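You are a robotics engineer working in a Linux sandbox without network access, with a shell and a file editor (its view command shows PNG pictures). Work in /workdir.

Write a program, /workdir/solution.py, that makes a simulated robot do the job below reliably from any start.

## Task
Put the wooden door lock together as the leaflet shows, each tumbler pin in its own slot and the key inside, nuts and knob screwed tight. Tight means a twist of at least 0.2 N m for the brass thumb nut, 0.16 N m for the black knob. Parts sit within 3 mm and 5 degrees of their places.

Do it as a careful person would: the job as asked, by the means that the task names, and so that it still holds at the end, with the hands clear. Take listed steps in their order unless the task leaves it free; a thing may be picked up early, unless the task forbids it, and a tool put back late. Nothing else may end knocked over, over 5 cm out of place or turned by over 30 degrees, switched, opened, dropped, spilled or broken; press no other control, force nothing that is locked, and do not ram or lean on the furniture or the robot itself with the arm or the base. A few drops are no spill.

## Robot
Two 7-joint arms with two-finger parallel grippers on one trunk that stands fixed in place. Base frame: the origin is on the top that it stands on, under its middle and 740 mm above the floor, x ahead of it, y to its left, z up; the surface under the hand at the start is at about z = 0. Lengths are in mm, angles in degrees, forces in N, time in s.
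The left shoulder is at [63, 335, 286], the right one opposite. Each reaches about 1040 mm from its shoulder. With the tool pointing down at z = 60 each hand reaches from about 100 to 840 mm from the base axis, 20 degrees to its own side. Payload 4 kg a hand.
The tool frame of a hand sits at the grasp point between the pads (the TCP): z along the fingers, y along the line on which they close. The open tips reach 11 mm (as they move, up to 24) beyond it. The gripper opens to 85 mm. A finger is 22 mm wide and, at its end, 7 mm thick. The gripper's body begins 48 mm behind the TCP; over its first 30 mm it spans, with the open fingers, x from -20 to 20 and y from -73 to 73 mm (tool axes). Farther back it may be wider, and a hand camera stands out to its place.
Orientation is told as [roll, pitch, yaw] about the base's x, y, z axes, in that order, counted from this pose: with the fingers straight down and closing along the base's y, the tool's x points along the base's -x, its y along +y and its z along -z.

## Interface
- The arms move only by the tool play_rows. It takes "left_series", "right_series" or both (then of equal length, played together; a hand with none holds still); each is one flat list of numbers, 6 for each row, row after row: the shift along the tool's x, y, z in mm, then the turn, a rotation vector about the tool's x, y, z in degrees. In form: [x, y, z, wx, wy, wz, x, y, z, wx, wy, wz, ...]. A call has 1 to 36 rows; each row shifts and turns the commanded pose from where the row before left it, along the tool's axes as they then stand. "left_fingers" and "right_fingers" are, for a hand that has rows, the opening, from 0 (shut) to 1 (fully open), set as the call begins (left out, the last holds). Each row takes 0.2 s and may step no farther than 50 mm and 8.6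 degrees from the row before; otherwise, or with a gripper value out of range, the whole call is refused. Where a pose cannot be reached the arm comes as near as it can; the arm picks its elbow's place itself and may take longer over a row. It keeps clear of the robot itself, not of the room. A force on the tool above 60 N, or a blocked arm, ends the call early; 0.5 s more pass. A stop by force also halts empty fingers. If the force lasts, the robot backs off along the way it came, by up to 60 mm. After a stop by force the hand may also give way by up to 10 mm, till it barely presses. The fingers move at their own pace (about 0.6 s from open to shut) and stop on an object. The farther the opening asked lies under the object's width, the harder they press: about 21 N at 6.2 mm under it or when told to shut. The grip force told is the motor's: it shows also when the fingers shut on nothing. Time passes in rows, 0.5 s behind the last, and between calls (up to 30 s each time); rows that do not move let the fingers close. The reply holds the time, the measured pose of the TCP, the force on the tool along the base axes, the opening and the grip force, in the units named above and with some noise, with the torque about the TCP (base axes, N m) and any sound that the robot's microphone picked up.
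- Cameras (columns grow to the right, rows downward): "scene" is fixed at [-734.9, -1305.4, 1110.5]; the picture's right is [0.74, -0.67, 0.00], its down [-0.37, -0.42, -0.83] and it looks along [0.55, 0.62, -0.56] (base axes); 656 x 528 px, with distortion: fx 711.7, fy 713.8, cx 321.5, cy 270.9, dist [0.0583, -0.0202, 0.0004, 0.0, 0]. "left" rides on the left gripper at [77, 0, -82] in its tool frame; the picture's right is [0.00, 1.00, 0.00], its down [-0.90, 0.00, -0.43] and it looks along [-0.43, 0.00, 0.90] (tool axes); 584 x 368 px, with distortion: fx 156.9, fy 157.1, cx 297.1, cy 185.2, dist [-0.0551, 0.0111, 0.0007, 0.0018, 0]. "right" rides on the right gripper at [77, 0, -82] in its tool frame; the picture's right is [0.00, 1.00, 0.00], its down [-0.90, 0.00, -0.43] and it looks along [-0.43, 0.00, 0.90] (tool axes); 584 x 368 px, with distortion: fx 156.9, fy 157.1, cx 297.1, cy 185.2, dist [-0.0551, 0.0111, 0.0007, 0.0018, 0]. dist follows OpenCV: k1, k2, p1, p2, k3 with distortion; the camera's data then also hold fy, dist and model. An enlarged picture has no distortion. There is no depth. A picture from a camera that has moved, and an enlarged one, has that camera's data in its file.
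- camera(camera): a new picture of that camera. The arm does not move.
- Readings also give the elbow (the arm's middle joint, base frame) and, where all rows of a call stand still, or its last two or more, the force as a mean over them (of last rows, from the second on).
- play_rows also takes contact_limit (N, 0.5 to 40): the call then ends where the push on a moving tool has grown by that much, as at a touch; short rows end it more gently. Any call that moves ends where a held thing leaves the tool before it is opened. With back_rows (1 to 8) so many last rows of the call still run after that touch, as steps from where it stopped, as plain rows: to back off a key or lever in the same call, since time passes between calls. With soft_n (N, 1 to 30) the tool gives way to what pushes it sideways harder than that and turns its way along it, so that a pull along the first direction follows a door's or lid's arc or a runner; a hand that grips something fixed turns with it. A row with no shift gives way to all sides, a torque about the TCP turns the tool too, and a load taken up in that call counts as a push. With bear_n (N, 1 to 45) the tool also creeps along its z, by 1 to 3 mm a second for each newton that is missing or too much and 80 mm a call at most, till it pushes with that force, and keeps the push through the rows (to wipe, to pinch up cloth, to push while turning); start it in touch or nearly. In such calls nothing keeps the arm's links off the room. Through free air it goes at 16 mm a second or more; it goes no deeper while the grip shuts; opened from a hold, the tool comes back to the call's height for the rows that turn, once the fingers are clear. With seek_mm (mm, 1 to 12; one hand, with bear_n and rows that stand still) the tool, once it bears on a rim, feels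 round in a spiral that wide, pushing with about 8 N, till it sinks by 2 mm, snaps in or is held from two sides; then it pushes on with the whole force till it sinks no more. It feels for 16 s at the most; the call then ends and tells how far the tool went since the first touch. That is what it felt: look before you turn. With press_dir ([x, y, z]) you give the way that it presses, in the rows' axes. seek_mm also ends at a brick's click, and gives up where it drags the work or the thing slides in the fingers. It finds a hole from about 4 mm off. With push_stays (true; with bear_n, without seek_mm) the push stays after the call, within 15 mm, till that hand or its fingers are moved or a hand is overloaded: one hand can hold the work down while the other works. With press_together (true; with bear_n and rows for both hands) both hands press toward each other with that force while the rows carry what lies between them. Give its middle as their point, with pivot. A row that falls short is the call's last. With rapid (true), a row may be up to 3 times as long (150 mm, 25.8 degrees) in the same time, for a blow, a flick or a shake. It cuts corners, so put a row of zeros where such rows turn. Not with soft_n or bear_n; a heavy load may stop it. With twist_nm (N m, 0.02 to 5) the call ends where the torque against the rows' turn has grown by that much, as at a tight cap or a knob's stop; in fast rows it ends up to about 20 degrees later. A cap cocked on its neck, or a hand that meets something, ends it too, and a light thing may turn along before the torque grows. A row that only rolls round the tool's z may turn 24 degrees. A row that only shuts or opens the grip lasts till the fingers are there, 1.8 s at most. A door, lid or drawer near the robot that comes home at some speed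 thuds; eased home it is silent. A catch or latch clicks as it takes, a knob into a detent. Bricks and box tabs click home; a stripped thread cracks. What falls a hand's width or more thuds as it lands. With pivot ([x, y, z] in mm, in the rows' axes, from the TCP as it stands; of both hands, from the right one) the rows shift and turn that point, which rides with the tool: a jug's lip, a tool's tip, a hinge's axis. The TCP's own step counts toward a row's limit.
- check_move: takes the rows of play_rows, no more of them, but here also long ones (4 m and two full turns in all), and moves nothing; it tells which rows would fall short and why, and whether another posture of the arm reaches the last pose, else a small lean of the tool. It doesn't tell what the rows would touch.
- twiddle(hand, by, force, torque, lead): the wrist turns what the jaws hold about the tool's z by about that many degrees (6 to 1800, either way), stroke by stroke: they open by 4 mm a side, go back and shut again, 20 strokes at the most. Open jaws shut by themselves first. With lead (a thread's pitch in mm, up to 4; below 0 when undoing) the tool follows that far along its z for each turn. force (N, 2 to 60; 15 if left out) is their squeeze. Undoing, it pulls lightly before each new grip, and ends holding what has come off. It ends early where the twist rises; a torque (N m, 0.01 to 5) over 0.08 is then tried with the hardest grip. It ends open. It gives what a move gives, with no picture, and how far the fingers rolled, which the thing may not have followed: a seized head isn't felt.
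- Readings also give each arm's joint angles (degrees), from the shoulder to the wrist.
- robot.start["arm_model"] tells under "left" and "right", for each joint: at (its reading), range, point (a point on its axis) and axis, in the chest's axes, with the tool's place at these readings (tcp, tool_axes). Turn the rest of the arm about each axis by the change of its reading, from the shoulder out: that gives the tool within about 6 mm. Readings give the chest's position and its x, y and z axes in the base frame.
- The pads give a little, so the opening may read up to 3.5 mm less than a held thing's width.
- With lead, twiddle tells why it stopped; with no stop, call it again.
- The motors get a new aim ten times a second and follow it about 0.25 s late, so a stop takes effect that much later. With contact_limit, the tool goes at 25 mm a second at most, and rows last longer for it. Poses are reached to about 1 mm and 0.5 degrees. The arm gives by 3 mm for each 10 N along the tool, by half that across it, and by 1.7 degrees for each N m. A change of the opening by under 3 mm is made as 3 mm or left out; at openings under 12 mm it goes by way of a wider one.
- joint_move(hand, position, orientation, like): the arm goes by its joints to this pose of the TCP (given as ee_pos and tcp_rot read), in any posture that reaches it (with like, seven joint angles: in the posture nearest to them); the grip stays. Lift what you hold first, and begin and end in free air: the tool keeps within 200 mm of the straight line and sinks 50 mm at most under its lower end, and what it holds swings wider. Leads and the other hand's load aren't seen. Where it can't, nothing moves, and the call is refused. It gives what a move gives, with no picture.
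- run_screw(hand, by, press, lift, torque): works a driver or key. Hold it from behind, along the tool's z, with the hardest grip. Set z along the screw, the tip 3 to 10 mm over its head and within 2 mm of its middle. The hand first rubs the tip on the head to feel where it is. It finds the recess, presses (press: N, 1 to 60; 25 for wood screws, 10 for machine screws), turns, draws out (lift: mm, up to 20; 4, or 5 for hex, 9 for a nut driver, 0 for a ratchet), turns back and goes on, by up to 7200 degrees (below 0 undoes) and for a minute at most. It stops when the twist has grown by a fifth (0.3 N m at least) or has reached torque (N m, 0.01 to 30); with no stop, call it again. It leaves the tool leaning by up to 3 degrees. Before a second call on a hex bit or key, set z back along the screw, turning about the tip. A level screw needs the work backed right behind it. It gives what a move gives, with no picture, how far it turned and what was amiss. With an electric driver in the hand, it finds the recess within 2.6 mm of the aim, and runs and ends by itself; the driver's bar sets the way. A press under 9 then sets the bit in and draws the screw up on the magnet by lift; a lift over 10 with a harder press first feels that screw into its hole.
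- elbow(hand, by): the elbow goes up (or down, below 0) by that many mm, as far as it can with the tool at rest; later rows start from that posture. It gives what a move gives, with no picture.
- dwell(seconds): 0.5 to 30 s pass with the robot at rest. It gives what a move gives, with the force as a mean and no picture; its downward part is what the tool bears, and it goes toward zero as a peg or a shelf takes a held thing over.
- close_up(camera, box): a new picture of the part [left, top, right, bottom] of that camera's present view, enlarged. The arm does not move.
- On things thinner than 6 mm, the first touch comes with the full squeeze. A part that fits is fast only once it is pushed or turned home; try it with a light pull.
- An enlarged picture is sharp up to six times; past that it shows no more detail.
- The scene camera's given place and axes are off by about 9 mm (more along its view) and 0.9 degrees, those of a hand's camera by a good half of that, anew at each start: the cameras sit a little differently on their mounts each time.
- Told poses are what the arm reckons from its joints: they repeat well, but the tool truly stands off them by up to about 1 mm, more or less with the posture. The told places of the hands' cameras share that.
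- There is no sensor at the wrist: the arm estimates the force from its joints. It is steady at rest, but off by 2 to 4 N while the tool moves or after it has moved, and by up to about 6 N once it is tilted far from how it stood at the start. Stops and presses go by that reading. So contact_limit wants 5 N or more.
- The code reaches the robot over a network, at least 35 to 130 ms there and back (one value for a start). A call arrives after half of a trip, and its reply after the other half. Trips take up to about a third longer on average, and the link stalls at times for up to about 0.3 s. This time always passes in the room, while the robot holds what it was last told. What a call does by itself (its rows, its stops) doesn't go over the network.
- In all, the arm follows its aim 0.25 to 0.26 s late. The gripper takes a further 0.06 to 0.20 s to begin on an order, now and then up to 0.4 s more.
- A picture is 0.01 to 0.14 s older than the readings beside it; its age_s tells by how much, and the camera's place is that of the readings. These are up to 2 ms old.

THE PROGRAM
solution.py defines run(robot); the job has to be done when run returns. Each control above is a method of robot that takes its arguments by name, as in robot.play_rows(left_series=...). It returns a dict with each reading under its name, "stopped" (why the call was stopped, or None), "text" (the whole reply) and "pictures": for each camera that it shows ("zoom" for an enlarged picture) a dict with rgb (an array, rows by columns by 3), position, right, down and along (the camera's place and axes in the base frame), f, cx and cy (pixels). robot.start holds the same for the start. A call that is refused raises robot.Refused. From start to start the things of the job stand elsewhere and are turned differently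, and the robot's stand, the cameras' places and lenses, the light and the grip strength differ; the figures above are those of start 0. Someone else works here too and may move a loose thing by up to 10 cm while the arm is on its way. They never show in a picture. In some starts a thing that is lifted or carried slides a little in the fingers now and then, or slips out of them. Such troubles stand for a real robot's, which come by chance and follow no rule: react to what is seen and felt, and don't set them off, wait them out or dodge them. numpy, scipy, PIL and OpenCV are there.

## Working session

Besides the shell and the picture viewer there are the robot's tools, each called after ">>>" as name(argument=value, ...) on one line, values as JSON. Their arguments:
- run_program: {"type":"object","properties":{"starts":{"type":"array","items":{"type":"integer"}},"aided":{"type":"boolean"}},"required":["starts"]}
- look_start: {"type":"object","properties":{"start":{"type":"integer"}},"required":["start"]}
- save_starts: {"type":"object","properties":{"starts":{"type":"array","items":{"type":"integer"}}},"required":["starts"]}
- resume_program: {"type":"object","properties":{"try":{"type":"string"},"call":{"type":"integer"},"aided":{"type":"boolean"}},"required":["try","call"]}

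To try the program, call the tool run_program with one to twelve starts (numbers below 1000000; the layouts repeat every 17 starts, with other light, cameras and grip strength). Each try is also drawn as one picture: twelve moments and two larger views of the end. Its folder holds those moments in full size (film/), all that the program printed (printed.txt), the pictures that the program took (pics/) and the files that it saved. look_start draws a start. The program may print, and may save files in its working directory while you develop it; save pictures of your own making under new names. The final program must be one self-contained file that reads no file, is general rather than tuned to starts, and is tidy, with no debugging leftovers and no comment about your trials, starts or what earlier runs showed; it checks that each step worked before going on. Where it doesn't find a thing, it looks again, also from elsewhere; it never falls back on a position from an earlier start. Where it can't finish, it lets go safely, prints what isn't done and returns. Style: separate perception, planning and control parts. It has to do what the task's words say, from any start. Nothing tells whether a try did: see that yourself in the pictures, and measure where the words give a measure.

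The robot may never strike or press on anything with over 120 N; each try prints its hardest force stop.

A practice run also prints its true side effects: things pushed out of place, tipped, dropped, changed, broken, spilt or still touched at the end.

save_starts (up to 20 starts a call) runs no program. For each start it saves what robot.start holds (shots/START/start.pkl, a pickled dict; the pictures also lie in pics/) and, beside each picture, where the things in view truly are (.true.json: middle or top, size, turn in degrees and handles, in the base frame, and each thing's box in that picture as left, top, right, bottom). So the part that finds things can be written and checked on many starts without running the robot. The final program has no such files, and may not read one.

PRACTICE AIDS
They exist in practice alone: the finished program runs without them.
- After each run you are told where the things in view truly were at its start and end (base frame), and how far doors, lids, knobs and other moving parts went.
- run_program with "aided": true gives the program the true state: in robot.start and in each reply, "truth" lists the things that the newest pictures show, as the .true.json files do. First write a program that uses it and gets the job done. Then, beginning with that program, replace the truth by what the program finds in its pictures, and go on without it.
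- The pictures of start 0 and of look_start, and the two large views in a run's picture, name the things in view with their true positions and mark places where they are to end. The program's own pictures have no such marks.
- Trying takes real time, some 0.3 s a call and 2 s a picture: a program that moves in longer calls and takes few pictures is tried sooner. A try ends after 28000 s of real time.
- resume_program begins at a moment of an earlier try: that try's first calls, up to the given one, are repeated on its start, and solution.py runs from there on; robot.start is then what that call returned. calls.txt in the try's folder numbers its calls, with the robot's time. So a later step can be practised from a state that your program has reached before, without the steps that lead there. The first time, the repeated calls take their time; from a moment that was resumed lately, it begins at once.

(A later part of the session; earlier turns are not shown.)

```bash
cd /workdir && cat src/d_control.py
```

```text
# ======================================================================================
# Control
# ======================================================================================

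class Setback(Exception):
    """A step went wrong in a way that another try may mend."""


class Refusal(Setback):
    """The robot didn't take an order, and nothing has moved."""


# The numeric libraries raise the last two on a picture or a plan that gives them nothing to work on.
TROUBLES = (Setback, ValueError, cv2.error)


def pose_from_reading(position, angles):
    pose = shift(*position)
    pose[:3, :3] = Rotation.from_euler("xyz", angles, degrees=True).as_matrix() @ TOOL_DOWN[:3, :3]
    return pose


class Link:
    """The robot's controls, with its newest readings."""

    def __init__(self, robot):
        self.robot, self.readings = robot, dict(robot.start)

    def call(self, control, **arguments):
        try:
            reply = getattr(self.robot, control)(**arguments)
        except self.robot.Refused as reason:
            raise Refusal(f"{control} was refused: {reason}") from reason
        self.readings.update(reply)
        heard(control, reply)  #DBG
        return reply


class Arm:
    """Moves one arm and its fingers, and takes its pictures.

    Rows count from the pose last commanded, which `aim` keeps; `tool` is the measured pose."""

    def __init__(self, link, side):
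        self.link, self.side = link, side
        self.kinematics = Kinematics(link.readings, side)
        self.camera = Camera(link.robot.start["pictures"][side], self.tool)
        self.aim = self.tool

    def reading(self, name):
        return self.link.readings[f"{self.side}_{name}"]

    @property
    def tool(self):
        return pose_from_reading(self.reading("ee_pos"), self.reading("tcp_rot"))

    @property
    def joints(self):
        return np.array(self.reading("joint angles"), float)

    @property
    def opening(self):
        return float(np.clip(self.reading("grip_width"), 0, 85))

    def picture(self, points=None):
        """The full view, or a close-up of the points."""
        if points is None:
            data = self.link.call("camera", camera=self.side)["pictures"][self.side]
        else:
            box = self.camera.box_around(self.tool, points)
            data = self.link.call("close_up", camera=self.side, box=box)["pictures"]["zoom"]
        return Picture(data, self.camera, place_of(self.tool), self.opening)

    def swing_to(self, joints, tool=None):
        """Go by the joints to a posture. Tells whether the robot took the order."""
        tool = self.kinematics.forward(joints) if tool is None else tool
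        angles = Rotation.from_matrix((tool @ TOOL_DOWN)[:3, :3]).as_euler("xyz", degrees=True)
        try:
            reply = self.link.call("joint_move", hand=self.side, position=place_of(tool).tolist(),
                                   orientation=angles.tolist(), like=joints.tolist())
        except Refusal:
            note("  REFUSED", self.joints, joints, sys.exc_info()[1])  #DBG
            return False
        self.aim = self.tool if reply["stopped"] else tool
        if reply["stopped"]:
            raise Setback(f"the {self.side} arm was stopped: {reply['stopped']}")
        return True

    def play(self, poses, opening=None, **limits):
        """Pass through the poses, a row for each. Gives the reason of a stop, or None."""
        if opening is not None:
            limits[f"{self.side}_fingers"] = float(np.clip(opening / 85, 0, 1))
        for first in range(0, len(poses), 36):
            chunk = [self.aim] + poses[first:first + 36]
            rows = [to_twist(inv(a) @ b) for a, b in zip(chunk, chunk[1:])]
            reply = self.link.call("play_rows", **{f"{self.side}_series": np.round(rows, 4).ravel().tolist()}, **limits)
            self.aim = chunk[-1]
            if reply["stopped"] or limits.get("twist_nm"): note("  play", self.side, reply["stopped"], self.reading("wrist_force"), self.reading("ft_torque"), self.opening)  #DBG
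            if reply["stopped"]:
                self.aim = self.tool
                if "on the row's line" in reply["stopped"]:
                    line = np.concatenate([between(a, b, 0.1, 0.1) for a, b in zip(chunk, chunk[1:])])
                    self.aim = line[norm(line[:, :3, 3] - place_of(self.tool), axis=1).argmin()]
                return reply["stopped"]
        return None

    def move(self, target, step=40.0):
        """Go straight to a pose through free air, and settle there. An arm stretched far is given time."""
        for _ in range(4):
            stopped = self.play(between(self.aim, target, step) + [target])
            if not stopped:
                return
            if "blocked" not in stopped or self.kinematics.stretch(self.tool) < FAR_STRETCH:
                break
        raise Setback(f"the {self.side} arm was stopped: {stopped}")

    def home_in(self, target):
        """Like move, but by the readings, should the commanded pose have been lost track of."""
        self.move(target)
        if norm(place_of(self.tool) - place_of(target)) > 1.3:
            note("  home_in", show(inv(target) @ self.tool))  #DBG
            self.aim = self.tool
            self.move(target)

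    def feel(self, target, step=5.0, force=6.0):
        """Go slowly towards a pose. Tells whether something was in the way."""
        stopped = self.play(between(self.aim, target, step) + [target], contact_limit=force)
        if stopped and "left the tool" in stopped:
            raise Setback(f"the {self.side} hand has lost what it held")
        return bool(stopped)

    def seek(self, width=3.0, force=8.0):
        """Bear down on a rim and feel round till what is held sinks in."""
        reply = self.link.call("play_rows", **{f"{self.side}_series": [0.0] * 12}, bear_n=force, seek_mm=width,
                               press_dir=(-self.aim[2, :3]).tolist())
        note("  seek", reply["stopped"], show(shift(*place_of(self.tool) - place_of(self.aim))), self.reading("wrist_force"), [l for l in reply["text"].split("\n") if ":" not in l[:22] or "seek" in l][:3])  #DBG
        self.aim = self.tool

    def set_fingers(self, opening):
        self.play([self.aim], opening)

    def open_wide(self):
        if self.opening < 80:
            self.set_fingers(85)

    def holds(self, width):
        return -5.0 < self.opening - width < 2.0

    def turn(self, point, angle, sink=0.0, **limits):
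        """Turn clockwise about the upright through a point, sinking meanwhile.

        The rows are short, since the arm swings its elbow out where the wrist alone can't keep up.
        Gives how far the tool turned, and the reason of a stop or None."""
        start = self.aim
        if lean(start) < 0.05 and norm(place_of(start)[:2] - point[:2]) < 0.05:
            shares = spaced(0, 1, 12 / abs(angle))[1:]
            stopped = self.play([start @ shift(0, 0, sink * k) @ spin(Z, angle * k) for k in shares], **limits)
        else:
            shares = spaced(0, 1, 7 / abs(angle))[1:]
            stopped = self.play([lifted(about(point, -angle * k) @ start, -sink * k) for k in shares], **limits)
        if stopped and "on something outside" in stopped:
            raise Setback(f"the {self.side} arm was stopped: {stopped}")
        return angle / 2 + wrap(heading(start @ inv(self.tool)) - angle / 2), stopped

    def twist_about(self, point):
        """The twist in N m that the tool feels against a clockwise turn about the upright through a point."""
        lever = (place_of(self.tool) - point) / 1000
        return self.reading("ft_torque")[2] + np.cross(lever, self.reading("wrist_force"))[2]


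class Screwing:
    """Turns a held part down its stud in strokes, till it stands still and is measured to be tight.

    Each move leaves the torque reading off by about half of a tight part's twist. So a stop by torque
    is only a hint, and the twist is gauged over many short moves, and several times running.
    `point` is the part's seat, `height` how far it is reckoned to be above it, and `angle` how far
    the hand is turned clockwise from the middle of its sweep."""

    STOP, FIRM, SAFETY, PRISED = 0.26, 0.18, 1.25, 0.2
    GAUGE_STEPS, GAUGE_STEP, PEAK_STEPS = 12, 4.0, 4

    def __init__(self, arm, transfer, point, height):
        self.arm, self.transfer, self.point, self.height = arm, transfer, point, height
        self.thread, (self.back, self.forth) = transfer.seat.thread, transfer.put.sweep
        self.midway = shift(*point) @ spin(Z, heading(transfer.put.pose)) @ transfer.put.hold
        self.angle = 0.0

    def carry_out(self):
        """Gives the twist that the part bears in the end."""
        twists = []
        while len(twists) < 6 and (len(twists) < 3 or np.mean(twists) < self.SAFETY * self.thread.twist):
            if self.height < -3 * self.thread.pitch:
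                raise Setback(f"the {self.transfer.part.kind.name} turns without getting tight")
            if twists or self.stroke() or self.height < 0:
                twist = self.gauge()
                twists = [] if twist is None else twists + [twist]
            if not twists:
                self.regrip()
        return float(np.mean(twists))

    def stroke(self):
        """Turn to the end of the sweep. Tells whether the hand was stopped on the way."""
        sink = np.clip(self.height, 0, self.thread.pitch * (self.forth - self.angle) / 360)
        turned, stopped = self.arm.turn(self.point, self.forth - self.angle, sink, twist_nm=self.STOP)
        self.angle += turned
        self.height -= self.thread.pitch * turned / 360
        note("stroke", round(turned), bool(stopped), self.height)  #DBG
        return bool(stopped)

    def go_back(self):
        """Let go, and return to the start of the sweep."""
        arm = self.arm
        arm.set_fingers(self.transfer.put.opening)
        arm.home_in(lifted(about(self.point, -self.angle) @ self.midway, max(self.height, 0)))
        arm.turn(self.point, -self.back - self.angle)
        self.angle = -self.back

    def regrip(self):
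        self.go_back()
        self.arm.set_fingers(0)
        if not self.arm.holds(self.transfer.width):
            raise Setback(f"the {self.transfer.part.kind.name} is off its stud")

    def felt(self):
        """The twists that the hand feels as it turns on in short steps, and the fingers' openings meanwhile."""
        readings = []
        for _ in range(self.GAUGE_STEPS):
            self.angle += self.arm.turn(self.point, self.GAUGE_STEP)[0]
            readings.append((self.arm.twist_about(self.point), self.arm.opening))
        note("   widths", np.array(readings)[:, 1], self.arm.joints.round())  #DBG
        note("   felt", np.array(readings)[:, 0], self.arm.reading("gripper_force"), lean(self.arm.aim))  #DBG
        return np.transpose(readings)

    def idle(self):
        """The twist that the hand feels in such steps with the fingers open."""
        twists = []
        for _ in range(2):
            self.go_back()
            twists.append(self.felt()[0])
        return np.mean(twists)

    def gauge(self):
        """The twist that the part bears without turning, or None if it turns on.

        On a tight part the fingers slip from facet to facet. Each corner prises them apart, and the twist peaks."""
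        idle = self.idle
        self.regrip()
        twists, openings = self.felt()
        peak = np.convolve(twists - idle, np.ones(self.PEAK_STEPS), "valid").max() / self.PEAK_STEPS
        note("GAUGE %.3f" % (twists.mean() - idle), self.transfer.part.kind.name, self.height, true_yaw(self), "peak %.3f" % peak)  #DBG
        if (openings - np.minimum.accumulate(openings)).max() > self.PRISED or twists.mean() - idle > self.FIRM:
            return peak
        self.height -= self.thread.pitch * self.GAUGE_STEPS * self.GAUGE_STEP / 360
        return None


def between(start, end, step, turn=8.0):
    """Poses along the straight way from start, which is left out, to end."""
    twist = to_twist(inv(start) @ end)
    count = int(max(1, np.ceil(norm(twist[:3]) / step), np.ceil(norm(twist[3:]) / turn)))
    return [start @ from_twist(twist * (i + 1) / count) for i in range(count)]
```

```bash
cd /workdir && cat src/e_job.py
```

```text
# ======================================================================================
# The job
# ======================================================================================

class Workshop:
    """What is known of the bench, and how the arms get about in it."""

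    def __init__(self, robot):
        self.link = Link(robot)
        _LINK[:] = [self.link]  #DBG
        self.arms = {side: Arm(self.link, side) for side in ("left", "right")}
        self.parts = [Part(seat.kind) for kind in KINDS.values() for seat in SEATS if seat.kind is kind]
        self.lock = self.leaflet = None
        self.parks, self.bench, self.misses = {}, [], []

    def other(self, arm):
        return next(other for other in self.arms.values() if other is not arm)

    def bodies(self, but=None):
        """The lock and the parts whose places are known."""
        parts = [(part.kind.shape, part.pose) for part in self.parts if part.pose is not None and part is not but]
        return [(LOCK, self.lock)] + parts

    def fixtures(self):
        """The leaflet and the wall behind it."""
        if self.leaflet is None:
            return []
        wall = carry(inv(self.lock), place_of(self.leaflet))[1] + LEAFLET_DEPTH
        return [(LEAFLET, self.leaflet), (Shape(boxes=[(-3e3, 3e3, wall, 3e3, 0, 3e3)]), self.lock)]

    def covers(self, but=None):
        """All that may hide something from a camera."""
        return self.bodies(but) + self.fixtures() + TRUNK

    def room(self, arm, but=None, parked=True):
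        """An arm's room, with the other arm parked, or else as it stands."""
        other = self.other(arm)
        body = other.kinematics.body(self.parks[other] if parked else other.joints)
        return Room(arm.kinematics, self.bodies(but) + self.fixtures(), body, self.misses)

    def loose(self):
        """The parts that aren't in yet and whose places are known."""
        return [part for part in self.parts if part.pose is not None and not part.seat]

    def neighbours(self, part):
        """The loose parts that lie close to one."""
        return [other for other in self.loose()
                if other is not part and is_near(part.kind, part.pose, other.kind.shape, other.pose)]

    def is_threaded(self, kind, pose):
        return any(on_stud(seat, pose, self.lock) for seat in SEATS if seat.kind is kind)

    def in_the_way(self, seat):
        """The parts to be taken off before a seat is filled, the topmost first: strays, and those of later steps."""
        def rank(part):
            return STEPS[part.kind.name], carry(part.pose, part.kind.shape.middle)[2]

        strays = [part for part in self.loose()
                  if not on_bench(part.kind, part.pose) and not self.is_threaded(part.kind, part.pose)]
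        later = [part for part in self.parts if part.seat and part.seat.step > seat.step]
        return sorted(strays + later, key=rank, reverse=True)

    def note_place(self, part, pose):
        part.pose = shift(*place_of(pose)) if self.is_threaded(part.kind, pose) else settled(part.kind, pose)
        if on_bench(part.kind, part.pose):
            self.bench.append(carry(part.pose, part.kind.shape.corners)[:, :2])

    def put_in(self, part, seat):
        part.pose, part.seat = self.lock @ seat.pose, seat

    def free_places(self, part, landing):
        """Poses on bare bench where a part could be set down as in `landing`: roomy ones near the lock first.

        The bench is known to reach to all that stands on it, and to be bare as far as the kit lies."""
        feet = [arm.kinematics.shoulder for arm in self.arms.values()] + list(carry(self.lock, LOCK.corners))
        feet += [] if self.leaflet is None else list(carry(self.leaflet, [(-210, 0, 0), (210, 0, 0)]))
        bench, things, places = Delaunay(np.concatenate(self.bench + [np.array(feet)[:, :2]])), self.covers(part), []
        spots = grid(np.arange(-560, 421 - part.kind.shape.radius, 35), np.arange(-250, 271, 35), [0])
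        spots = carry(self.lock, sorted(spots, key=norm))
        yaws = [0] if part.kind.turns == ROUND and lean(landing) < 25 else range(0, 360, 45)
        for spot, yaw in itertools.product(spots[bench.find_simplex(spots[:, :2]) >= 0], yaws):
            pose = shift(*spot) @ spin(Z, heading(self.lock) + yaw) @ landing
            points = carry(pose, part.kind.shape.skin)
            if (bench.find_simplex(points[:, :2]) >= 0).all() and (gap := clearance(points, things, 70, -np.inf)) >= 20:
                places.append((gap // 35, pose))
        return [pose for _, pose in sorted(places, key=lambda place: -place[0])]

    def travel(self, arm, joints, tool=None, load=None):
        """Take the arm to a posture along a clear way. `tool` is the exact pose to end in."""
        if tool is not None:
            joints = arm.kinematics.follow(joints, tool)
        for _ in range(3):
            for way in Router(self.room(arm, parked=False), arm.joints, joints, arm.opening, load).ways():
                stops = [(stop, None) for stop in way[:-1]] + [(way[-1], tool)]
                if len(way) > 2: note("  way", len(way))  #DBG
                reached = len(list(itertools.takewhile(lambda stop: arm.swing_to(*stop), stops)))
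                if reached == len(stops):
                    return
                if reached:
                    break
        raise Setback(f"the {arm.side} arm finds no clear way")

    def is_parked(self, arm):
        return np.abs(arm.joints - self.parks[arm])[:6].max() < 8

    def park(self, arm):
        if not self.is_parked(arm):
            self.travel(arm, np.r_[self.parks[arm][:6], np.clip(arm.joints[6], -100, 100)])

    def send(self, arm, joints, tool=None):
        """Get the other arm out of the way, and this one to a posture."""
        self.park(self.other(arm))
        self.travel(arm, joints, tool)


class Scout:
    """Takes the cameras about to find the lock and its parts."""

    SURVEYS = ((0, 0, 0), (-60, -115, 0), (110, 80, 0))

    def __init__(self, shop):
        self.shop, self.arm = shop, None

    def get_bearings(self):
        """Find the lock and the leaflet roughly, and choose where each arm is out of the way."""
        shop = self.shop
        for _ in range(4):
            pictures = [arm.picture() for arm in shop.arms.values()]
            rough = [find_lock([picture]) for picture in pictures]
            seen = best_of(find_lock([arm.picture(surroundings(LOCK, seen.pose, 40))])
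                           for arm, seen in zip(shop.arms.values(), rough) if seen.support)
            note("lock", seen.support and show(seen.pose), seen.support)  #DBG
            if seen.support > LIKELY:
                shop.lock = levelled(seen.pose)
                shop.leaflet = find_leaflet(pictures, shop.lock)
            if shop.leaflet is not None:
                break
            for arm in shop.arms.values():
                arm.move(lifted(arm.aim @ spin(Z, -np.sign(arm.joints[6] * arm.kinematics.sign) * 60), 25))
        if shop.lock is None:
            raise Setback("the lock's base is nowhere to be seen")
        for arm in shop.arms.values():
            shop.parks[arm] = shop.room(arm, parked=False).parking(carry(shop.lock, LOCK.corners))

    def calibrate(self, arm):
        """Measure where the camera sits on the hand, by looking at the lock from several sides."""
        shop, views, middle = self.shop, [], carry(self.shop.lock, LOCK.middle)
        wrists = np.sign(arm.joints[6]) * np.array([135, 45, -45, -135, -90, 0, 90])
        for wrist, (distance, aside) in zip(wrists, itertools.cycle(((290, 90), (240, -90), (290, -90), (240, 90)))):
            self.take_stand(middle, distance, [arm], lambda joints, _: abs(joints[6] - wrist) / 3, aside)
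            picture = arm.picture(surroundings(LOCK, shop.lock))
            seen = find_lock([picture])
            seen = fit(LOCK, seen.pose, [picture], UNBOUND) if seen.support else seen
            note("view", seen.support)  #DBG
            if seen.support > SURE:
                views.append((picture, seen.pose))
            if len(views) == 4:
                break
        if len(views) < 2:
            raise Setback(f"the {arm.side} camera can't make out the lock")
        arm.camera.mount, shop.lock = solve_mount(arm.camera, views)
        note("MOUNT", show(inv(arm.camera.told_mount) @ arm.camera.mount), show(shop.lock))  #DBG

    def stands(self, target, distance, arms, dislike=lambda joints, eye: 0.0, aside=0.0):
        """Where a camera sees the target from, as (cost, arm, posture)."""
        return [(cost + 6 * self.shop.is_parked(arm), arm, joints) for arm in arms
                for cost, joints in self.shop.room(arm).viewpoints(target, distance, arm.joints, dislike, aside)]

    def take_stand(self, target, distance, arms=None, *wishes):
        """Bring a camera to where it sees the target. Its arm is then the scout's arm."""
        options = self.stands(target, distance, arms or self.shop.arms.values(), *wishes)
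        if not options:
            raise Setback("no camera gets a view of the place")
        _, self.arm, joints = min(options, key=lambda option: option[0])
        self.shop.send(self.arm, joints)
        self.arm.open_wide()

    def look_over(self, spots, half, distance):
        """Close-ups of squares of the bench around the spots."""
        pictures, spots, arms = [], list(spots), self.shop.arms.values()
        square = grid([-half, 0, half], [-half, 0, half], [0]) @ self.shop.lock[:3, :3].T
        while options := [(*option, i) for i, spot in enumerate(spots) for option in self.stands(spot, distance, arms)]:
            _, arm, joints, i = min(options, key=lambda option: option[0])
            self.shop.send(arm, joints)
            arm.open_wide()
            view = View(arm.camera, arm.tool, arm.opening)
            seen = [k for k, spot in enumerate(spots) if k == i or (
                norm(spot[:2] - view.eye[:2, 3]) < 0.75 * distance and view.shows(spot + 0.9 * square).all())]
            pictures += [arm.picture(spots[k] + square) for k in seen]
            spots = [spot for k, spot in enumerate(spots) if k not in seen]
        return pictures

    def survey(self, offset=SURVEYS[0], first=False):
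        """Look over the whole bench for the parts whose places aren't known. At first they are all upright."""
        shop = self.shop
        pictures = self.look_over(carry(shop.lock, grid([-560, -280, 0, 290], [-110, 180], [0]) + offset), 175, 400)
        if first and shop.leaflet is not None:
            shop.leaflet = sight_leaflet(shop.leaflet, pictures)
        plan = PlanView(pictures, shop.lock, BENCH_RIM - 16, BENCH_REAR, 2.0, shop.covers())
        keep("stock", pictures, lock=shop.lock, leaflet=shop.leaflet, low=BENCH_RIM - 16, high=BENCH_REAR)  #DBG
        for part in shop.parts if first else ():
            seen = best_of(find_parts(part.kind, plan, shop.bodies(), [UPRIGHT], 10))
            note("stock", part.kind.name, seen.support and show(seen.pose), seen.support)  #DBG
            if seen.support > SURE:
                shop.note_place(part, seen.pose)
        for part in [part for part in shop.parts if part.pose is None]:
            leads = find_parts(part.kind, plan, shop.bodies(), part.kind.rests[:1 if first else None], 20)
            for lead in distinct(leads, 60, 180)[:4]:
                if part.pose is None:
                    self.hunt(part, place_of(lead.pose), reach=70, distance=220, least=LIKELY)

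    def scan(self, arm, part, place, reach):
        """A plan of close-ups that would show a part on the bench within reach of a place."""
        radius, lock = part.kind.shape.radius, self.shop.lock
        centre = levelled(lock @ shift(*np.maximum(carry(inv(lock), place)[:2], BENCH_RIM + reach)))
        half, view = reach + radius, View(arm.camera, arm.tool, arm.opening)
        count = int(np.ceil(half / max(110, 2 * radius)))
        steps = (2 * np.arange(count) + 1 - count) * half / count
        tile = grid([-1, 0, 1], [-1, 0, 1], [0, 0.3]) * (half / count + 10)
        tiles = [carry(centre, tile + offset) for offset in grid(steps, steps, [0])]
        pictures = [arm.picture(tile[view.shows(tile)]) for tile in tiles if view.shows(tile).sum() > 5]
        keep("wide", pictures, kind=part.kind.name, place=place, reach=reach, others=[(s.boxes, s.drums, p) for s, p in self.shop.covers(part)])  #DBG
        cell = 1.5 if radius < 30 else 2.0
        return PlanView(pictures, centre, (-half, -half), (half, half), cell, self.shop.covers(part))

    def search_bench(self, arm, part, plan):
        """Sightings of a part in close-ups of the spots where a plan seems to show it on the bench."""
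        kind, sightings = part.kind, []
        for lead in distinct(find_parts(kind, plan, self.shop.bodies(part), kind.rests, 4), 5, 25)[:4]:
            picture = arm.picture(surroundings(kind.shape, lead.pose, 20))
            seen = sight_loose(kind, lead.pose, picture, plan.covers)
            match = tint_match(kind, seen.pose, picture, bench_colour([plan]))
            sightings.append(Sighting(seen.pose, seen.support * match))
            note("lead", kind.name, show(lead.pose), lead.support, "->", show(seen.pose), seen.support, sightings[-1].support)  #DBG
            keep("lead", [picture], kind=kind.name, guess=lead.pose, pose=seen.pose)  #DBG
            if best_at_rest(kind, sightings).support > CLEAR:
                break
        return sightings

    def search_jointly(self, part, plans, leads, place, reach):
        """The best sighting of a part that may lie on other things, in the plans from several stands and a close-up."""
        kind, covers, stands, sightings = part.kind, plans[0].covers, [plan.pictures for plan in plans], []
        for lead in distinct(find_anyhow(kind, stands, place, reach + kind.shape.radius, covers, leads), 5, 25)[:3]:
            picture = self.arm.picture(surroundings(kind.shape, lead.pose, 15))
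            seen = sight_jointly(kind, lead.pose, [picture, *itertools.chain(*stands[:-1])], covers)
            match = tint_match(kind, seen.pose, picture, bench_colour(plans))
            sightings.append(Sighting(seen.pose, seen.support * (0.6 + 0.4 * match)))
            note("perch", kind.name, show(lead.pose), lead.support, "->", show(seen.pose), seen.support, match)  #DBG
            keep("perch", [picture], kind=kind.name, guess=lead.pose, pose=seen.pose)  #DBG
            if sightings[-1].support > BEYOND_DOUBT:
                break
        return best_of(sightings)

    def search_round(self, part, hint, place, reach, distance, least=0.0):
        """The best sighting of a part at a hinted pose or around a place, from up to three sides.

        One side will do for a part that is clearly as hinted or on the bench, or if no lead has the `least` support."""
        def nearness(_, eye):
            return sum(max(0.0, 110 - norm((eye - place_of(plan.pictures[0].eye))[:2])) / 3 for plan in plans)
< truncated lines 262-363 >
...   keep("lockfit", [picture], guess=shop.lock, pose=seen.pose, covers=[(s.boxes, s.drums, p) for s, p in covers])  #DBG
        return seen.pose if seen.support > LIKELY else shop.lock

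    def check_seated(self, arm, part, seat, lock):
        """Look at a part in a seat. Gives how far it is off, or None if it isn't seen there."""
        goal = lock @ seat.pose
        picture = arm.picture(surroundings(part.kind.shape, goal))
        seen = sight_seated(seat, goal, picture, self.shop.bodies(part))
        note("CHECK", part.kind.name, show(inv(goal) @ seen.pose), seen.support)  #DBG
        keep("check", [picture], kind=part.kind.name, guess=goal, pose=seen.pose)  #DBG
        return seat_error(part.kind, seen.pose, goal) if seen.support > LIKELY else None

    def review(self):
        """Look over the parts that are in and in sight. Those that are found elsewhere count as loose again."""
        shop, middle = self.shop, carry(self.shop.lock, (0, 0, 45))
        self.take_stand(middle, 240)
        lock, doubtful = self.check_lock(self.arm, middle), []
        for part in [part for part in shop.parts if part.seat]:
            if self.share_in_sight(self.arm, part) > 0.15:
                error = self.check_seated(self.arm, part, part.seat, lock)
                doubtful += [part] * (error is None or not in_seat(error))
        for part in doubtful:
            seat, part.seat = part.seat, None
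            self.hunt(part, place_of(part.pose), reach=60, distance=230)
            if part.pose is None or in_place(seat, part.pose, shop.lock):
                shop.put_in(part, seat)


class Handling:
    """One transfer of a part, from the hand's coming to its leaving."""

    def __init__(self, shop, scout, transfer):
        self.shop, self.scout, self.transfer = shop, scout, transfer
        self.arm, self.part, self.seat = shop.arms[transfer.side], transfer.part, transfer.seat
        self.held = None
        self.opening = transfer.pick.opening

    def carry_out(self):
        if not self.take():
            return
        if self.transfer.put is None:
            self.leave_squared()
        elif not self.arm.holds(self.transfer.width):
            raise Setback(f"the fingers didn't close on the {self.part.kind.name}")
        elif self.seat is None:
            self.carry_over()
            self.set_down(self.transfer.put)
        elif on_stud(self.seat, self.part.pose, self.shop.lock):
            self.finish(self.shop.lock, again=True)
        else:
            self.carry_over()
            self.finish(self.insert())

    def take(self):
        """Close the fingers on the part. Tells whether it still lay as planned."""
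        arm, part, pick = self.arm, self.part, self.transfer.pick
        on_part = inv(part.pose) @ pick.pose @ pick.hold
        planned = part.pose @ on_part
        self.shop.send(arm, pick.posture, above(planned, pick.rise))
        arm.set_fingers(pick.opening)
        self.scout.check_resting(arm, part)
        tool = part.pose @ self.unturned(on_part, planned)
        if not alike(tool, planned, 6, 6):
            return False
        arm.move(above(tool, min(LAST_STRETCH, pick.rise)))
        if arm.feel(tool):
            raise Setback(f"the fingers met something on their way to the {part.kind.name}")
        if self.scout.share_in_sight(arm, part) > 0.4:
            seen = self.scout.glance(arm, part, part.pose)
            if seen.support < LIKELY or not alike(UPRIGHT, seat_error(part.kind, seen.pose, part.pose), 4, 5):
                raise Setback(f"the {part.kind.name} has been moved")
        arm.set_fingers(0)
        note("gripped", arm.opening, arm.reading("gripper_force"))  #DBG
        return True

    def leave_squared(self):
        """Let go of a part that the fingers have only turned into line, and see how it lies."""
        self.part.pose = self.transfer.pick.pose
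        self.let_go(self.transfer.pick)
        self.scout.check_resting(self.arm, self.part)

    def unturned(self, on_part, planned):
        """The tool's pose on the part, for the turn of the part that is nearest to the plan."""
        turns = range(0, 360, 2) if self.part.kind.turns == ROUND else self.part.kind.turns
        return max((spin(Z, turn) @ on_part for turn in turns), key=lambda pose: np.trace(
            (inv(planned) @ self.part.pose @ pose)[:3, :3]))

    def load(self):
        """Points of the held part in the tool's frame, or None."""
        return None if self.held is None else carry(self.held, self.part.kind.shape.skin)

    def rise(self, height):
        arm = self.arm
        arm.move(self.shop.room(arm, self.part).way_up(arm.aim, height, arm.opening, self.load()), 20)

    def carry_over(self):
        arm, pick = self.arm, self.transfer.pick
        self.held, self.part.pose = inv(pick.hold), None
        self.rise(pick.rise)
        self.held = self.scout.check_held(arm, self.part, self.held)
        inject(self)  #DBG
        self.bring(self.transfer.put)

    def bring(self, access):
        """Carry the part over the place where it is to go."""
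        hover = lifted(access.pose @ inv(self.held), access.rise)
        self.shop.travel(self.arm, access.posture, hover, self.load())

    def let_go(self, access):
        arm, self.held, self.opening = self.arm, None, access.opening
        arm.move(lifted(arm.aim, max(0.0, arm.tool[2, 3] - arm.aim[2, 3])))
        arm.set_fingers(access.opening)
        hold = arm.aim
        arm.move(above(hold, 14), 5)
        if lean(hold @ spin(X, 90)) < 85:
            arm.move(above(hold, LAST_STRETCH), 5)
        arm.move(above(hold, access.rise), 20)

    def set_down(self, access):
        arm = self.arm
        self.held = self.scout.check_held(arm, self.part, self.held)
        tool = access.pose @ inv(self.held)
        if arm.feel(lifted(tool, 5)) and arm.tool[2, 3] > tool[2, 3] + 7:
            raise Setback(f"something is in the way of the {self.part.kind.name}")
        arm.feel(lifted(tool, -2), 1.5)
        self.let_go(access)
        self.shop.note_place(self.part, fallen(self.part.kind, access.pose))
        self.scout.check_resting(arm, self.part)

    def insert(self):
        """Lower the held part into its seat, or onto its stud. Gives the lock's pose as this arm reckons."""
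        arm, part, seat, scout = self.arm, self.part, self.seat, self.scout
        local = inv(self.shop.lock) @ self.transfer.put.pose
        depth = seat.rim - local[2, 3]

        def error():
            return inv(lock @ local) @ arm.tool @ self.held

        def is_in():
            return error()[2, 3] < (depth - 2.5 if seat.thread else 1.5) and lean(error()) < 3

        for nudge in ((0, 0), (0, 0), (0.6, 0.6), (-0.6, -0.6), (0.6, -0.6), (-0.6, 0.6)):
            for height in (depth + 4, depth + 3):
                self.held = scout.check_held(arm, part, self.held)
                point = place_of(arm.tool) * (1, 1, 0) + seat.rim * Z
                lock = scout.check_lock(arm, point, [(part.kind.shape, arm.tool @ self.held)])
                tool = lock @ shift(*nudge) @ local @ inv(self.held)
                note("off", show(error()))  #DBG
                arm.move(lifted(tool, height), 15)
            touched = arm.feel(lifted(tool, 4), 2.5) or arm.feel(lifted(tool, -2), 1.5)
            note("down", touched, show(error()), arm.reading("wrist_force"))  #DBG
            if seat.thread and touched and not is_in():
                arm.seek()
            self.held = scout.check_held(arm, part, self.held, self.shop.bodies())
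            note("seated", show(error()))  #DBG
            if is_in():
                return lock
            arm.move(lifted(arm.aim, depth + 12 - error()[2, 3]), 10)
        raise Setback(f"the {part.kind.name} doesn't go in")

    def screw(self, point):
        """Screw the part down to its seat at this point."""
        self.held, self.opening = None, self.transfer.put.opening
        twist = Screwing(self.arm, self.transfer, point, self.part.pose[2, 3] - point[2]).carry_out()
        verdict = "tight" if twist >= self.seat.thread.twist else "only as tight as the fingers get it"
        print(f"The {self.part.kind.name} is {verdict}: {twist:.2f} N m.")

    def finish(self, lock, again=False):
        """Screw the part tight if it has a thread, let go of it and see that it sits.

        A screwed part that seems to stand a little high is left to be turned again, but only once."""
        part, seat = self.part, self.seat
        if seat.thread:
            part.pose = part.pose if self.held is None else self.arm.tool @ self.held
            lock = shift(*(place_of(part.pose) - place_of(lock @ seat.pose))[:2]) @ lock
            self.screw(place_of(lock @ seat.pose))
        self.let_go(self.transfer.put)
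        part.pose = lock @ seat.pose
        error = self.scout.check_seated(self.arm, part, seat, lock)
        if error is None or not (seat.thread or in_seat(error)):
            raise Setback(f"the {part.kind.name} doesn't sit")
        if seat.thread and error[2, 3] > (2.6 if again else 1.2):
            part.pose = lifted(part.pose, error[2, 3])
        else:
            self.shop.put_in(part, seat)

    def back_out(self):
        """After a setback: put down what is still held, get the hand clear, and look for the part."""
        arm, part = self.arm, self.part
        if self.held is not None:
            arm.set_fingers(0)
            if arm.holds(self.transfer.width):
                self.put_back()
        place = place_of(arm.tool if part.pose is None else part.pose)
        arm.set_fingers(max(self.opening, arm.opening))
        if arm.aim[2, 3] < 110:
            arm.move(above(arm.aim, 15), 5)
        self.rise(max(5.0, 125 - arm.aim[2, 3]))
        self.scout.recover(part, place)

    def put_back(self):
        """Set the part down where it came from or, failing that, right where the hand is."""
        arm = self.arm
        with contextlib.suppress(Setback):
            self.rise(np.clip(CLEAR_OF_STUDS - carry(arm.aim, self.load())[:, 2].min(), 1, 60))
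            self.bring(self.transfer.pick)
        if arm.holds(self.transfer.width):
            arm.feel(lifted(arm.aim, -carry(arm.aim, self.load())[:, 2].min() - 2))
        self.held = None


class Job:
    """The leaflet's steps, one after another."""

    TRIES, DEAD_END = 20, 5
    REVIEWED_STEPS = (3, 4)

    def __init__(self, robot):
        self.shop = Workshop(robot)
        self.scout = Scout(self.shop)
        self.review_due = False

    def empty_seats(self):
        return [seat for seat in SEATS if not any(part.seat is seat for part in self.shop.parts)]

    def choose(self, parts, ways):
        """The best transfer of any of the parts, by the first of the planner's ways that yields one. Or None."""
        shop, planners = self.shop, []
        joints = {side: arm.joints for side, arm in shop.arms.items()}
        for part in parts:
            rooms = {side: shop.room(arm, part) for side, arm in shop.arms.items()}
            seat = next(seat for seat in self.empty_seats() if seat.kind is part.kind)
            planners.append(Planner(rooms, joints, part, seat, shop.lock, shop.free_places))
        return next(filter(None, (cheapest(map(way, planners)) for way in ways)), None)

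    def plan(self, seat):
        """The next transfer towards filling a seat, or None if the work has to be looked at anew."""
        shop, parts = self.shop, self.scout.find(seat)
        for part in parts:
            if in_place(seat, part.pose, shop.lock):
                return shop.put_in(part, seat)
        if in_the_way := shop.in_the_way(seat):
            parts, ways = in_the_way[:1], [Planner.relay, Planner.righting]
            parts[0].seat = None
        elif self.review_due:
            self.review_due = False
            return self.scout.review()
        elif threaded := [part for part in parts if on_stud(seat, part.pose, shop.lock)]:
            parts, ways = threaded, [Planner.resumed]
        else:
            ways = [Planner.direct, Planner.relay, Planner.skewed, Planner.righting]
        transfer = self.choose(parts, ways) or self.choose(shop.neighbours(parts[0]), [Planner.righting])
        if transfer is None:
            shop.misses.clear()
            self.scout.recover(parts[0], place_of(parts[0].pose))
            raise Setback(f"no hand gets at the {parts[0].kind.name}")
        return transfer

    def advance(self, seat):
        transfer = self.plan(seat)
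        if transfer:
            note("PLAN", transfer.part.kind.name, transfer.side, "relay" * (transfer.seat is None), "tilt", lean(transfer.pick.pose @ transfer.pick.hold), transfer.put and (round(lean(transfer.put.pose @ transfer.put.hold)), round(lean(transfer.put.pose)), transfer.put.opening, transfer.put.sweep), transfer.cost, transfer.pick.opening)  #DBG
            handling = Handling(self.shop, self.scout, transfer)
            try:
                handling.carry_out()
            except TROUBLES as setback:
                note("SETBACK", repr(setback), show(handling.arm.tool), handling.arm.opening)  #DBG
                print(f"Trying again: {setback}.")
                save_state(self.shop, handling)  #DBG
                self.shop.misses.append(transfer.pick.pose @ transfer.pick.hold)
                self.review_due |= transfer.part.pose is None and not seat.thread and seat is not SEATS[0]
                handling.back_out()

    def prepare(self):
        self.scout.get_bearings()
        for arm in self.shop.arms.values():
            self.scout.calibrate(arm)
        self.scout.survey(first=True)

    def assemble(self):
        tries = Counter()
        while seats := self.empty_seats():
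            seat = seats[0]
            tries[id(seat)] += 1
            if tries[id(seat)] > self.TRIES:
                raise Setback(f"the {seat.kind.name} won't go in its place")
            save_state(self.shop)  #DBG
            try:
                self.advance(seat)
                step_done = all(other.step > seat.step for other in self.empty_seats())
                self.review_due |= step_done and seat.step in self.REVIEWED_STEPS
            except TROUBLES as setback:
                tries[id(seat)] += self.DEAD_END
                note("SETBACK outer", repr(setback))  #DBG
                print(f"Trying again: {setback}.")

    def withdraw(self):
        """Get both hands clear of the work."""
        for arm in self.shop.parks:
            with contextlib.suppress(Setback):
                self.shop.park(arm)


def run(robot):
    job = Job(robot)
    try:
        job.prepare()
        job.assemble()
        print("The lock is together.")
    except TROUBLES as setback:
        note("FAILED", repr(setback))  #DBG
        print(f"Given up: {setback}. Not in place: {', '.join(seat.kind.name for seat in job.empty_seats())}.")
    job.withdraw()
    note("MEMORY", __import__("resource").getrusage(0).ru_maxrss // 1024)  #DBG
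```

```bash
cd /workdir && sed -n 130,146p runs/045_start133/calls.txt | cut -c1-330; echo; sed -n 160,175p runs/045_start133/calls.txt | cut -c1-330; grep -c REFUSED runs/04[45]_*/log.txt
```

```text
130 263.4 s close_up
131 265.2 s play_rows
132 266.8 s play_rows
133 266.9 s close_up
134 268.9 s joint_move
135 270.4 s joint_move
136 272.1 s joint_move
137 273.0 s play_rows
138 274.1 s play_rows
139 277.1 s joint_move
140 278.7 s play_rows
141 280.1 s play_rows
142 281.2 s play_rows
143 285.4 s joint_move
144 285.5 s close_up
145 285.6 s close_up
146 285.8 s close_up

160 309.8 s play_rows
161 309.9 s close_up
162 311.8 s joint_move
163 313.3 s joint_move
164 314.9 s joint_move
165 315.8 s play_rows
166 316.9 s play_rows
167 319.7 s joint_move
168 323.3 s play_rows
169 324.3 s play_rows
170 326.0 s play_rows
171 327.8 s play_rows
172 331.5 s joint_move
173 331.6 s close_up
174 331.7 s close_up
175 331.8 s close_up
runs/044_start116/log.txt:0
runs/044_start117/log.txt:0
runs/044_start118/log.txt:1
runs/044_start119/log.txt:0
runs/044_start120/log.txt:1
runs/044_start121/log.txt:0
runs/044_start122/log.txt:0
runs/044_start123/log.txt:0
runs/044_start124/log.txt:0
runs/044_start125/log.txt:0
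runs/044_start126/log.txt:0
runs/044_start127/log.txt:0
runs/045_start128/log.txt:0
runs/045_start129/log.txt:0
runs/045_start130/log.txt:0
runs/045_start131/log.txt:0
runs/045_start132/log.txt:0
runs/045_start133/log.txt:13
runs/045_start134/log.txt:0
runs/045_start135/log.txt:0
runs/045_start136/log.txt:0
runs/045_start137/log.txt:0
runs/045_start138/log.txt:0
runs/045_start139/log.txt:0
```

```bash
cd /workdir && cat dev/t_state.py | head -40; grep -h REFUSED runs/*/log.txt | cut -c1-200 | awk '{$1="";$2="";print}' | sort | uniq | head -70; grep -l REFUSED runs/*/log.txt | wc -l
```

```text
from t_plan import *
def load(run,st):
    r=R(); r.Refused=Exception
    return load_state(r,pickle.load(open(f'/workdir/runs/{run}/st/{st}.pkl','rb')))
if __name__=='__main__':
    job,_=load('021_start40','0563'); shop=job.shop
    true=shift(481,308)@spin(Z,1)@shift(0,-96,0)@LEAFLET_LEAN
    print('leaflet',show(inv(true)@shop.leaflet))
    T=job.plan(job.empty_seats()[0]); arm=shop.arms[T.side]; K=arm.kinematics
    print(describe(T),T.pick.posture,T.put.posture,show(T.pick.pose@T.pick.hold))
    def report(start,way,opening,load):
        for a,b in zip([start]+way,way):
            print('leg',a,b)
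            for j in np.linspace(a,b,9):
                tool=K.forward(j); body=K.body(j); d=LEAFLET.distance(carry(inv(true),body[:-3]))
                print('  ',place_of(tool).round(),'hand',round(LEAFLET.distance(carry(inv(true)@tool,hand_skin(opening))).min()),'link',d.argmin(),round(d.min()-46))
    w=next(Router(shop.room(arm,parked=False),arm.joints,T.pick.posture,36).ways()); report(arm.joints,w,36,None)
    T.part.pose=None
    w=next(Router(shop.room(arm,parked=False),T.pick.posture,T.put.posture,26).ways()); report(T.pick.posture,w,26,None)
  REFUSED [ -7.6 35. 155.2 102.4 72.1 98.2 8. ] [131.96 -14.86 0. 117.91 0. 76.94 78.04] it found no way there; nothing moved
  REFUSED [ -98. 51.5 17.3 141.5 -76.9 69.6 -163.6] [-86.52 64.4 -13.18 88.36 -9.18 112.68 -15.76] joint_move was refused: it found no way there; nothing moved
  REFUSED [ 10.7 43.1 -8.1 42.6 -54.6 63.6 82.5] [ 51.83 26.02 0. 111.18 108.56 60.17 -150.53] it found no way there; nothing moved
  REFUSED [ 10.8 53.9 -7.8 42.6 -54.7 52.7 82.6] [ 51.83 13.87 0. 111.18 108.56 72.33 -150.53] it found no way there; nothing moved
  REFUSED [ 14.4 55.4 -12.2 43.3 -42.4 38.6 65.2] [ 51.96 14.03 0.05 110.79 107.66 72.11 -149.61] it found no way there; nothing moved
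  REFUSED [ 14.4 65.7 -6.3 47.6 -48.4 20.8 57.3] [ 45.59 26.31 -8. 99.53 115.11 45.49 -134.92] joint_move was refused: it found no way there; nothing moved
  REFUSED [ 14.6 38.6 -41.4 88. -56.2 80.5 130.9] [ 56.15 67.54 0.34 48.15 21.87 110.06 -103.24] joint_move was refused: it found no way there; nothing moved
  REFUSED [ 146.9 34.9 34.8 57.4 -38.9 56. -164.6] [129.59 60.95 44.65 37.9 -34.79 104.75 -43.61] it found no way there; nothing moved
  REFUSED [ 24.8 48.8 -14.7 75.4 41.4 11.7 -60.9] [ 51.01 23.76 6.16 102.72 109.56 26.31 -150.36] joint_move was refused: it found no way there; nothing moved
  REFUSED [ 34.3 15.4 -1.4 118.2 64.6 50.7 54.6] [-17.13 24.64 0.09 139.5 57.23 -38.64 11.03] joint_move was refused: it found no way there; nothing moved
  REFUSED [ 34.5 -2.7 -1.1 118.5 64.8 68.1 54.3] [-17.13 39.33 0.09 139.5 57.23 -53.32 11.03] joint_move was refused: it found no way there; nothing moved
  REFUSED [ 34.6 -12.5 -1. 117.6 62.5 78.7 55.8] [-17.17 39.46 0.13 139.55 57.2 -53.48 11.25] joint_move was refused: it found no way there; nothing moved
  REFUSED [ 34.8 6.4 -0.9 118.3 64.6 59.5 54.4] [-17.13 39.33 0.09 139.5 57.23 -53.32 11.03] joint_move was refused: it found no way there; nothing moved
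  REFUSED [ 35.4 -7.6 0.7 124. 74.9 65.9 50.7] [-17.12 39.38 0.04 139.62 56.96 -53.48 11.05] joint_move was refused: it found no way there; nothing moved
  REFUSED [ 35.5 15.5 -0.2 117.9 62.9 50.7 54.9] [-17.17 24.76 0.13 139.55 57.2 -38.78 11.25] joint_move was refused: it found no way there; nothing moved
  REFUSED [ 35.7 49.2 -19.5 66. -13.5 101.6 -6.7] [ 55.59 69.38 0.04 44.2 30.32 112.88 -145.58] joint_move was refused: it found no way there; nothing moved
  REFUSED [ 35.8 -3.7 0. 117.7 62.7 70. 55.3] [-17.17 24.76 0.13 139.55 57.2 -38.78 11.25] joint_move was refused: it found no way there; nothing moved
  REFUSED [ 35.8 -3.7 0. 117.7 62.7 70. 55.3] [-17.17 39.46 0.13 139.55 57.2 -53.48 11.25] joint_move was refused: it found no way there; nothing moved
  REFUSED [ 36.1 11.6 1.3 124.2 75.4 46.5 50.3] [-17.12 24.66 0.04 139.62 56.96 -38.76 11.05] joint_move was refused: it found no way there; nothing moved
  REFUSED [ 36.3 2.1 1.4 124.2 75.3 56.4 50.4] [-17.12 39.38 0.04 139.62 56.96 -53.48 11.05] joint_move was refused: it found no way there; nothing moved
  REFUSED [ 38.4 10.3 -13.6 118.1 -22.5 100.2 -68.5] [ 98.34 25.5 -24.44 141. -45.15 111. -36.45] joint_move was refused: it found no way there; nothing moved
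  REFUSED [ 48.1 5.7 -21.1 62.7 16.8 92.4 -40.1] [ 94.56 16.23 -42.8 30.19 32.46 95.01 -40.6 ] it found no way there; nothing moved
  REFUSED [ 50.7 2.4 -12.4 113.3 -12.1 88.2 -71.6] [ 98.06 9.59 -27.15 132.56 -25.19 85.52 -42.18] it found no way there; nothing moved
  REFUSED [ 52.8 47.4 -13.3 78.7 -33.9 94.5 141.6] [ 59.77 69.37 12.82 44.65 21.23 110.72 -140.75] joint_move was refused: it found no way there; nothing moved
  REFUSED [ 53.6 -10.2 -6.3 31.6 -0.2 100.4 -51.2] [103.01 26.88 -15.06 41.94 9.25 113. -23.31] it found no way there; nothing moved
  REFUSED [ 54. 40.7 2.7 84.3 -20.9 78.6 161.6] [ 55.62 69.37 0.01 44.22 30.18 112.94 -145.73] it found no way there; nothing moved
  REFUSED [ 56.3 7.7 -6. 31.5 2. 82.7 -51.9] [113.43 12.87 -2.5 21.97 16.24 111. -21.96] it found no way there; nothing moved
  REFUSED [ 6.3 23.2 9.1 61.5 -30.3 111.2 -20.3] [ 73.24 62.33 19.14 67.4 58.7 109.02 12.38] it found no way there; nothing moved
  REFUSED [ 64.4 43.9 -0.2 86.1 -63.3 32. 88.3] [ 75.63 37.31 3.98 117.46 -44.29 -25.84 23.86] joint_move was refused: it found no way there; nothing moved
  REFUSED [ 67.9 7.4 -28.1 1.3 32.6 96.6 -52.4] [107.9 26.74 -25.52 25.38 23.05 109.55 -12.83] it found no way there; nothing moved
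  REFUSED [ 7.4 55.8 -28.6 138.9 -97. 36.8 -164.9] [ 38.69 47.02 -14.29 93.63 -54.64 78.84 -94.09] it found no way there; nothing moved
  REFUSED [ 7.4 55.8 -28.6 138.9 -97. 36.8 -164.9] [ 69.98 57.97 0.02 48.36 -12.27 101.16 -23.29] it found no way there; nothing moved
  REFUSED [ 7.6 43.2 -28.3 138.9 -97. 49.8 -164.6] [ 38.79 40.73 -14.14 93.63 -54.64 85.34 -93.94] it found no way there; nothing moved
  REFUSED [ 7.6 43.2 -28.3 138.9 -97. 49.8 -164.6] [ 38.79 47.5 -14.14 93.63 -54.64 78.57 -93.94] it found no way there; nothing moved
  REFUSED [ 7.6 43.2 -28.3 138.9 -97. 49.8 -164.6] [ 69.98 57.97 0.02 48.36 -12.27 101.16 -23.29] it found no way there; nothing moved
  REFUSED [ 7.7 30.5 -28.2 138.7 -96.8 62.6 -164.9] [ 69.98 63.08 0.02 48.36 -12.27 96.05 -23.29] it found no way there; nothing moved
  REFUSED [ 70.1 -10.6 -25.4 3.3 31.8 112. -52.8] [103.01 26.88 -15.06 41.94 9.25 113. -23.31] it found no way there; nothing moved
  REFUSED [ 74.7 32.6 45.5 111.4 -30.9 49.1 8.6] [-80. -5. 0. 95. 0. 90. 8.6] it found no way there; nothing moved
  REFUSED [ 75.4 59.2 -4.7 75.7 -28.7 91. 150.6] [ 26.48 61.62 19.87 28.99 12.05 111. -134.73] joint_move was refused: it found no way there; nothing moved
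  REFUSED [ 79.9 -0.2 3. 56.8 11.5 71.8 -27.8] [ 26.72 51.88 22.44 1.94 20.3 67.07 -66.98] it found no way there; nothing moved
  REFUSED [ 81.6 23. -48.9 68.9 16.6 79. 20.1] [100.92 55.15 -30.05 56.89 22.33 88.27 23.64] joint_move was refused: it found no way there; nothing moved
  REFUSED [ 87.5 -13.2 -15.1 12.3 -4. 113.4 -66.3] [103.01 34.39 -15.06 41.94 9.25 113. -23.31] it found no way there; nothing moved
  REFUSED [ 88.8 -3.1 -16. 13. -2.1 106.3 -66.7] [ 97.32 26.72 -18.13 28.85 -1.21 93.23 -2.81] it found no way there; nothing moved
  REFUSED [ 88.8 -3.1 -16. 13. -2.1 106.3 -66.7] [103.01 34.39 -15.06 41.94 9.25 113. -23.31] it found no way there; nothing moved
  REFUSED [ 91.4 34.5 -38.7 62.8 18.8 88.1 22.3] [100.92 55.15 -30.05 56.89 22.33 88.27 23.64] joint_move was refused: it found no way there; nothing moved
  REFUSED [ 96.3 40.3 -34. 59.8 20.5 92.7 23.2] [100.92 55.15 -30.05 56.89 22.33 88.27 23.64] joint_move was refused: it found no way there; nothing moved
  REFUSED [ 96.8 28.8 -2.3 34.7 -10.5 101.1 82.6] [102.95 25.4 -11.9 29.7 -9.89 99.82 83.54] it found no way there; nothing moved
  REFUSED [ 96.9 35. -10.7 74.8 7.3 86.3 116. ] [104.4 48.39 -0. 69.32 0.27 77.29 165.51] joint_move was refused: it found no way there; nothing moved
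  REFUSED [-19.8 -5. 0. 95. 0.1 90.1 4.7] [ 14.25 -35.58 -0.07 68.01 2.2 95.53 -32.56] joint_move was refused: it found no way there; nothing moved
  REFUSED [-73.7 -5.1 5.7 95.1 0.4 90. -45.2] [ 13.33 32.2 -0.01 107.9 0.01 39.91 1.82] it found no way there; nothing moved
  REFUSED [100.1 38.4 -7.5 70.3 4.6 87.3 150.9] [104.4 48.39 -0. 69.32 0.27 77.29 165.51] joint_move was refused: it found no way there; nothing moved
  REFUSED [100.2 37.1 -6.4 71.8 4.4 87. 140.1] [104.4 48.39 -0. 69.32 0.27 77.29 165.51] joint_move was refused: it found no way there; nothing moved
  REFUSED [101.1 32.7 -3.4 33.9 -8. 91.2 56.4] [ 97.74 13.79 -5. 29.04 -16.12 100.41 48.99] it found no way there; nothing moved
  REFUSED [101.1 32.7 -3.4 33.9 -8. 91.2 56.4] [108.19 14.67 4.17 33.06 -22.04 62.07 71.58] it found no way there; nothing moved
  REFUSED [101.1 32.7 -3.4 33.9 -8. 91.2 56.4] [114.54 11.6 6.56 38.21 4.25 90.04 53.36] it found no way there; nothing moved
  REFUSED [101.1 32.7 -3.4 33.9 -8. 91.2 56.4] [119.73 15.08 8.56 33.68 1.18 71.81 47.3 ] it found no way there; nothing moved
  REFUSED [102. 46.6 -15.8 39.9 10.3 109.7 67.5] [104.89 23.48 -9.94 30.65 14.63 110.57 111.66] it found no way there; nothing moved
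  REFUSED [102.2 45.6 -15.3 41.3 9.8 109. 37.7] [ 79.15 15.11 -39.63 52.22 15.68 109.69 4.58] it found no way there; nothing moved
  REFUSED [102.3 45.2 -15.6 42.2 9.5 108.5 6.9] [ 92.45 15.58 -21.3 45.82 -9.91 84.55 -24.3 ] it found no way there; nothing moved
  REFUSED [102.3 45.2 -15.6 42.2 9.5 108.5 6.9] [108.31 21.28 -15. 36.66 15.14 77.88 -1.75] it found no way there; nothing moved
  REFUSED [102.5 44.5 -15.4 43.5 9.4 107.7 6.4] [ 95.59 23.47 -25.1 31.28 0.16 109.43 -16.79] it found no way there; nothing moved
  REFUSED [102.5 44.7 -15.2 43.2 9.3 108. 6.7] [ 92.03 15.47 -42.54 31.77 23.32 93.5 16.78] it found no way there; nothing moved
  REFUSED [102.5 44.7 -15.2 43.2 9.3 108. 6.7] [107.29 22.42 -11.83 34.04 8.79 106.55 -11.64] it found no way there; nothing moved
  REFUSED [102.5 45.5 -17.1 41.9 10.7 108.9 -24. ] [102.65 18.59 -26.85 39.77 24.9 79.17 -68.97] it found no way there; nothing moved
  REFUSED [102.6 44.8 -14.9 42.8 9.2 108.4 7.1] [ 89.34 23.05 -30.19 38.38 4.53 106.81 -33.24] it found no way there; nothing moved
  REFUSED [102.8 45.2 -15.7 42.2 9.8 108.6 -23.6] [106.42 20.66 -30.95 2.61 18.1 85.83 11.03] it found no way there; nothing moved
  REFUSED [103. 45. -15.2 42.7 9.2 108.5 -23.7] [105.49 21.88 -15.04 36.38 4.15 102.49 -27.03] it found no way there; nothing moved
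  REFUSED [103. 45.1 -15.1 42.4 9.2 108.4 -23.6] [ 90.9 15.37 -20.86 56.27 11.89 104.16 17.37] it found no way there; nothing moved
  REFUSED [103. 45.1 -15.1 42.4 9.2 108.4 -23.6] [ 91.05 23.25 -35.06 40.96 11.17 110.31 7.42] it found no way there; nothing moved
  REFUSED [103. 45.1 -15.1 42.4 9.2 108.4 -23.6] [104.01 49.63 -7.72 32.82 6.08 108.66 -9.49] it found no way there; nothing moved
21
```

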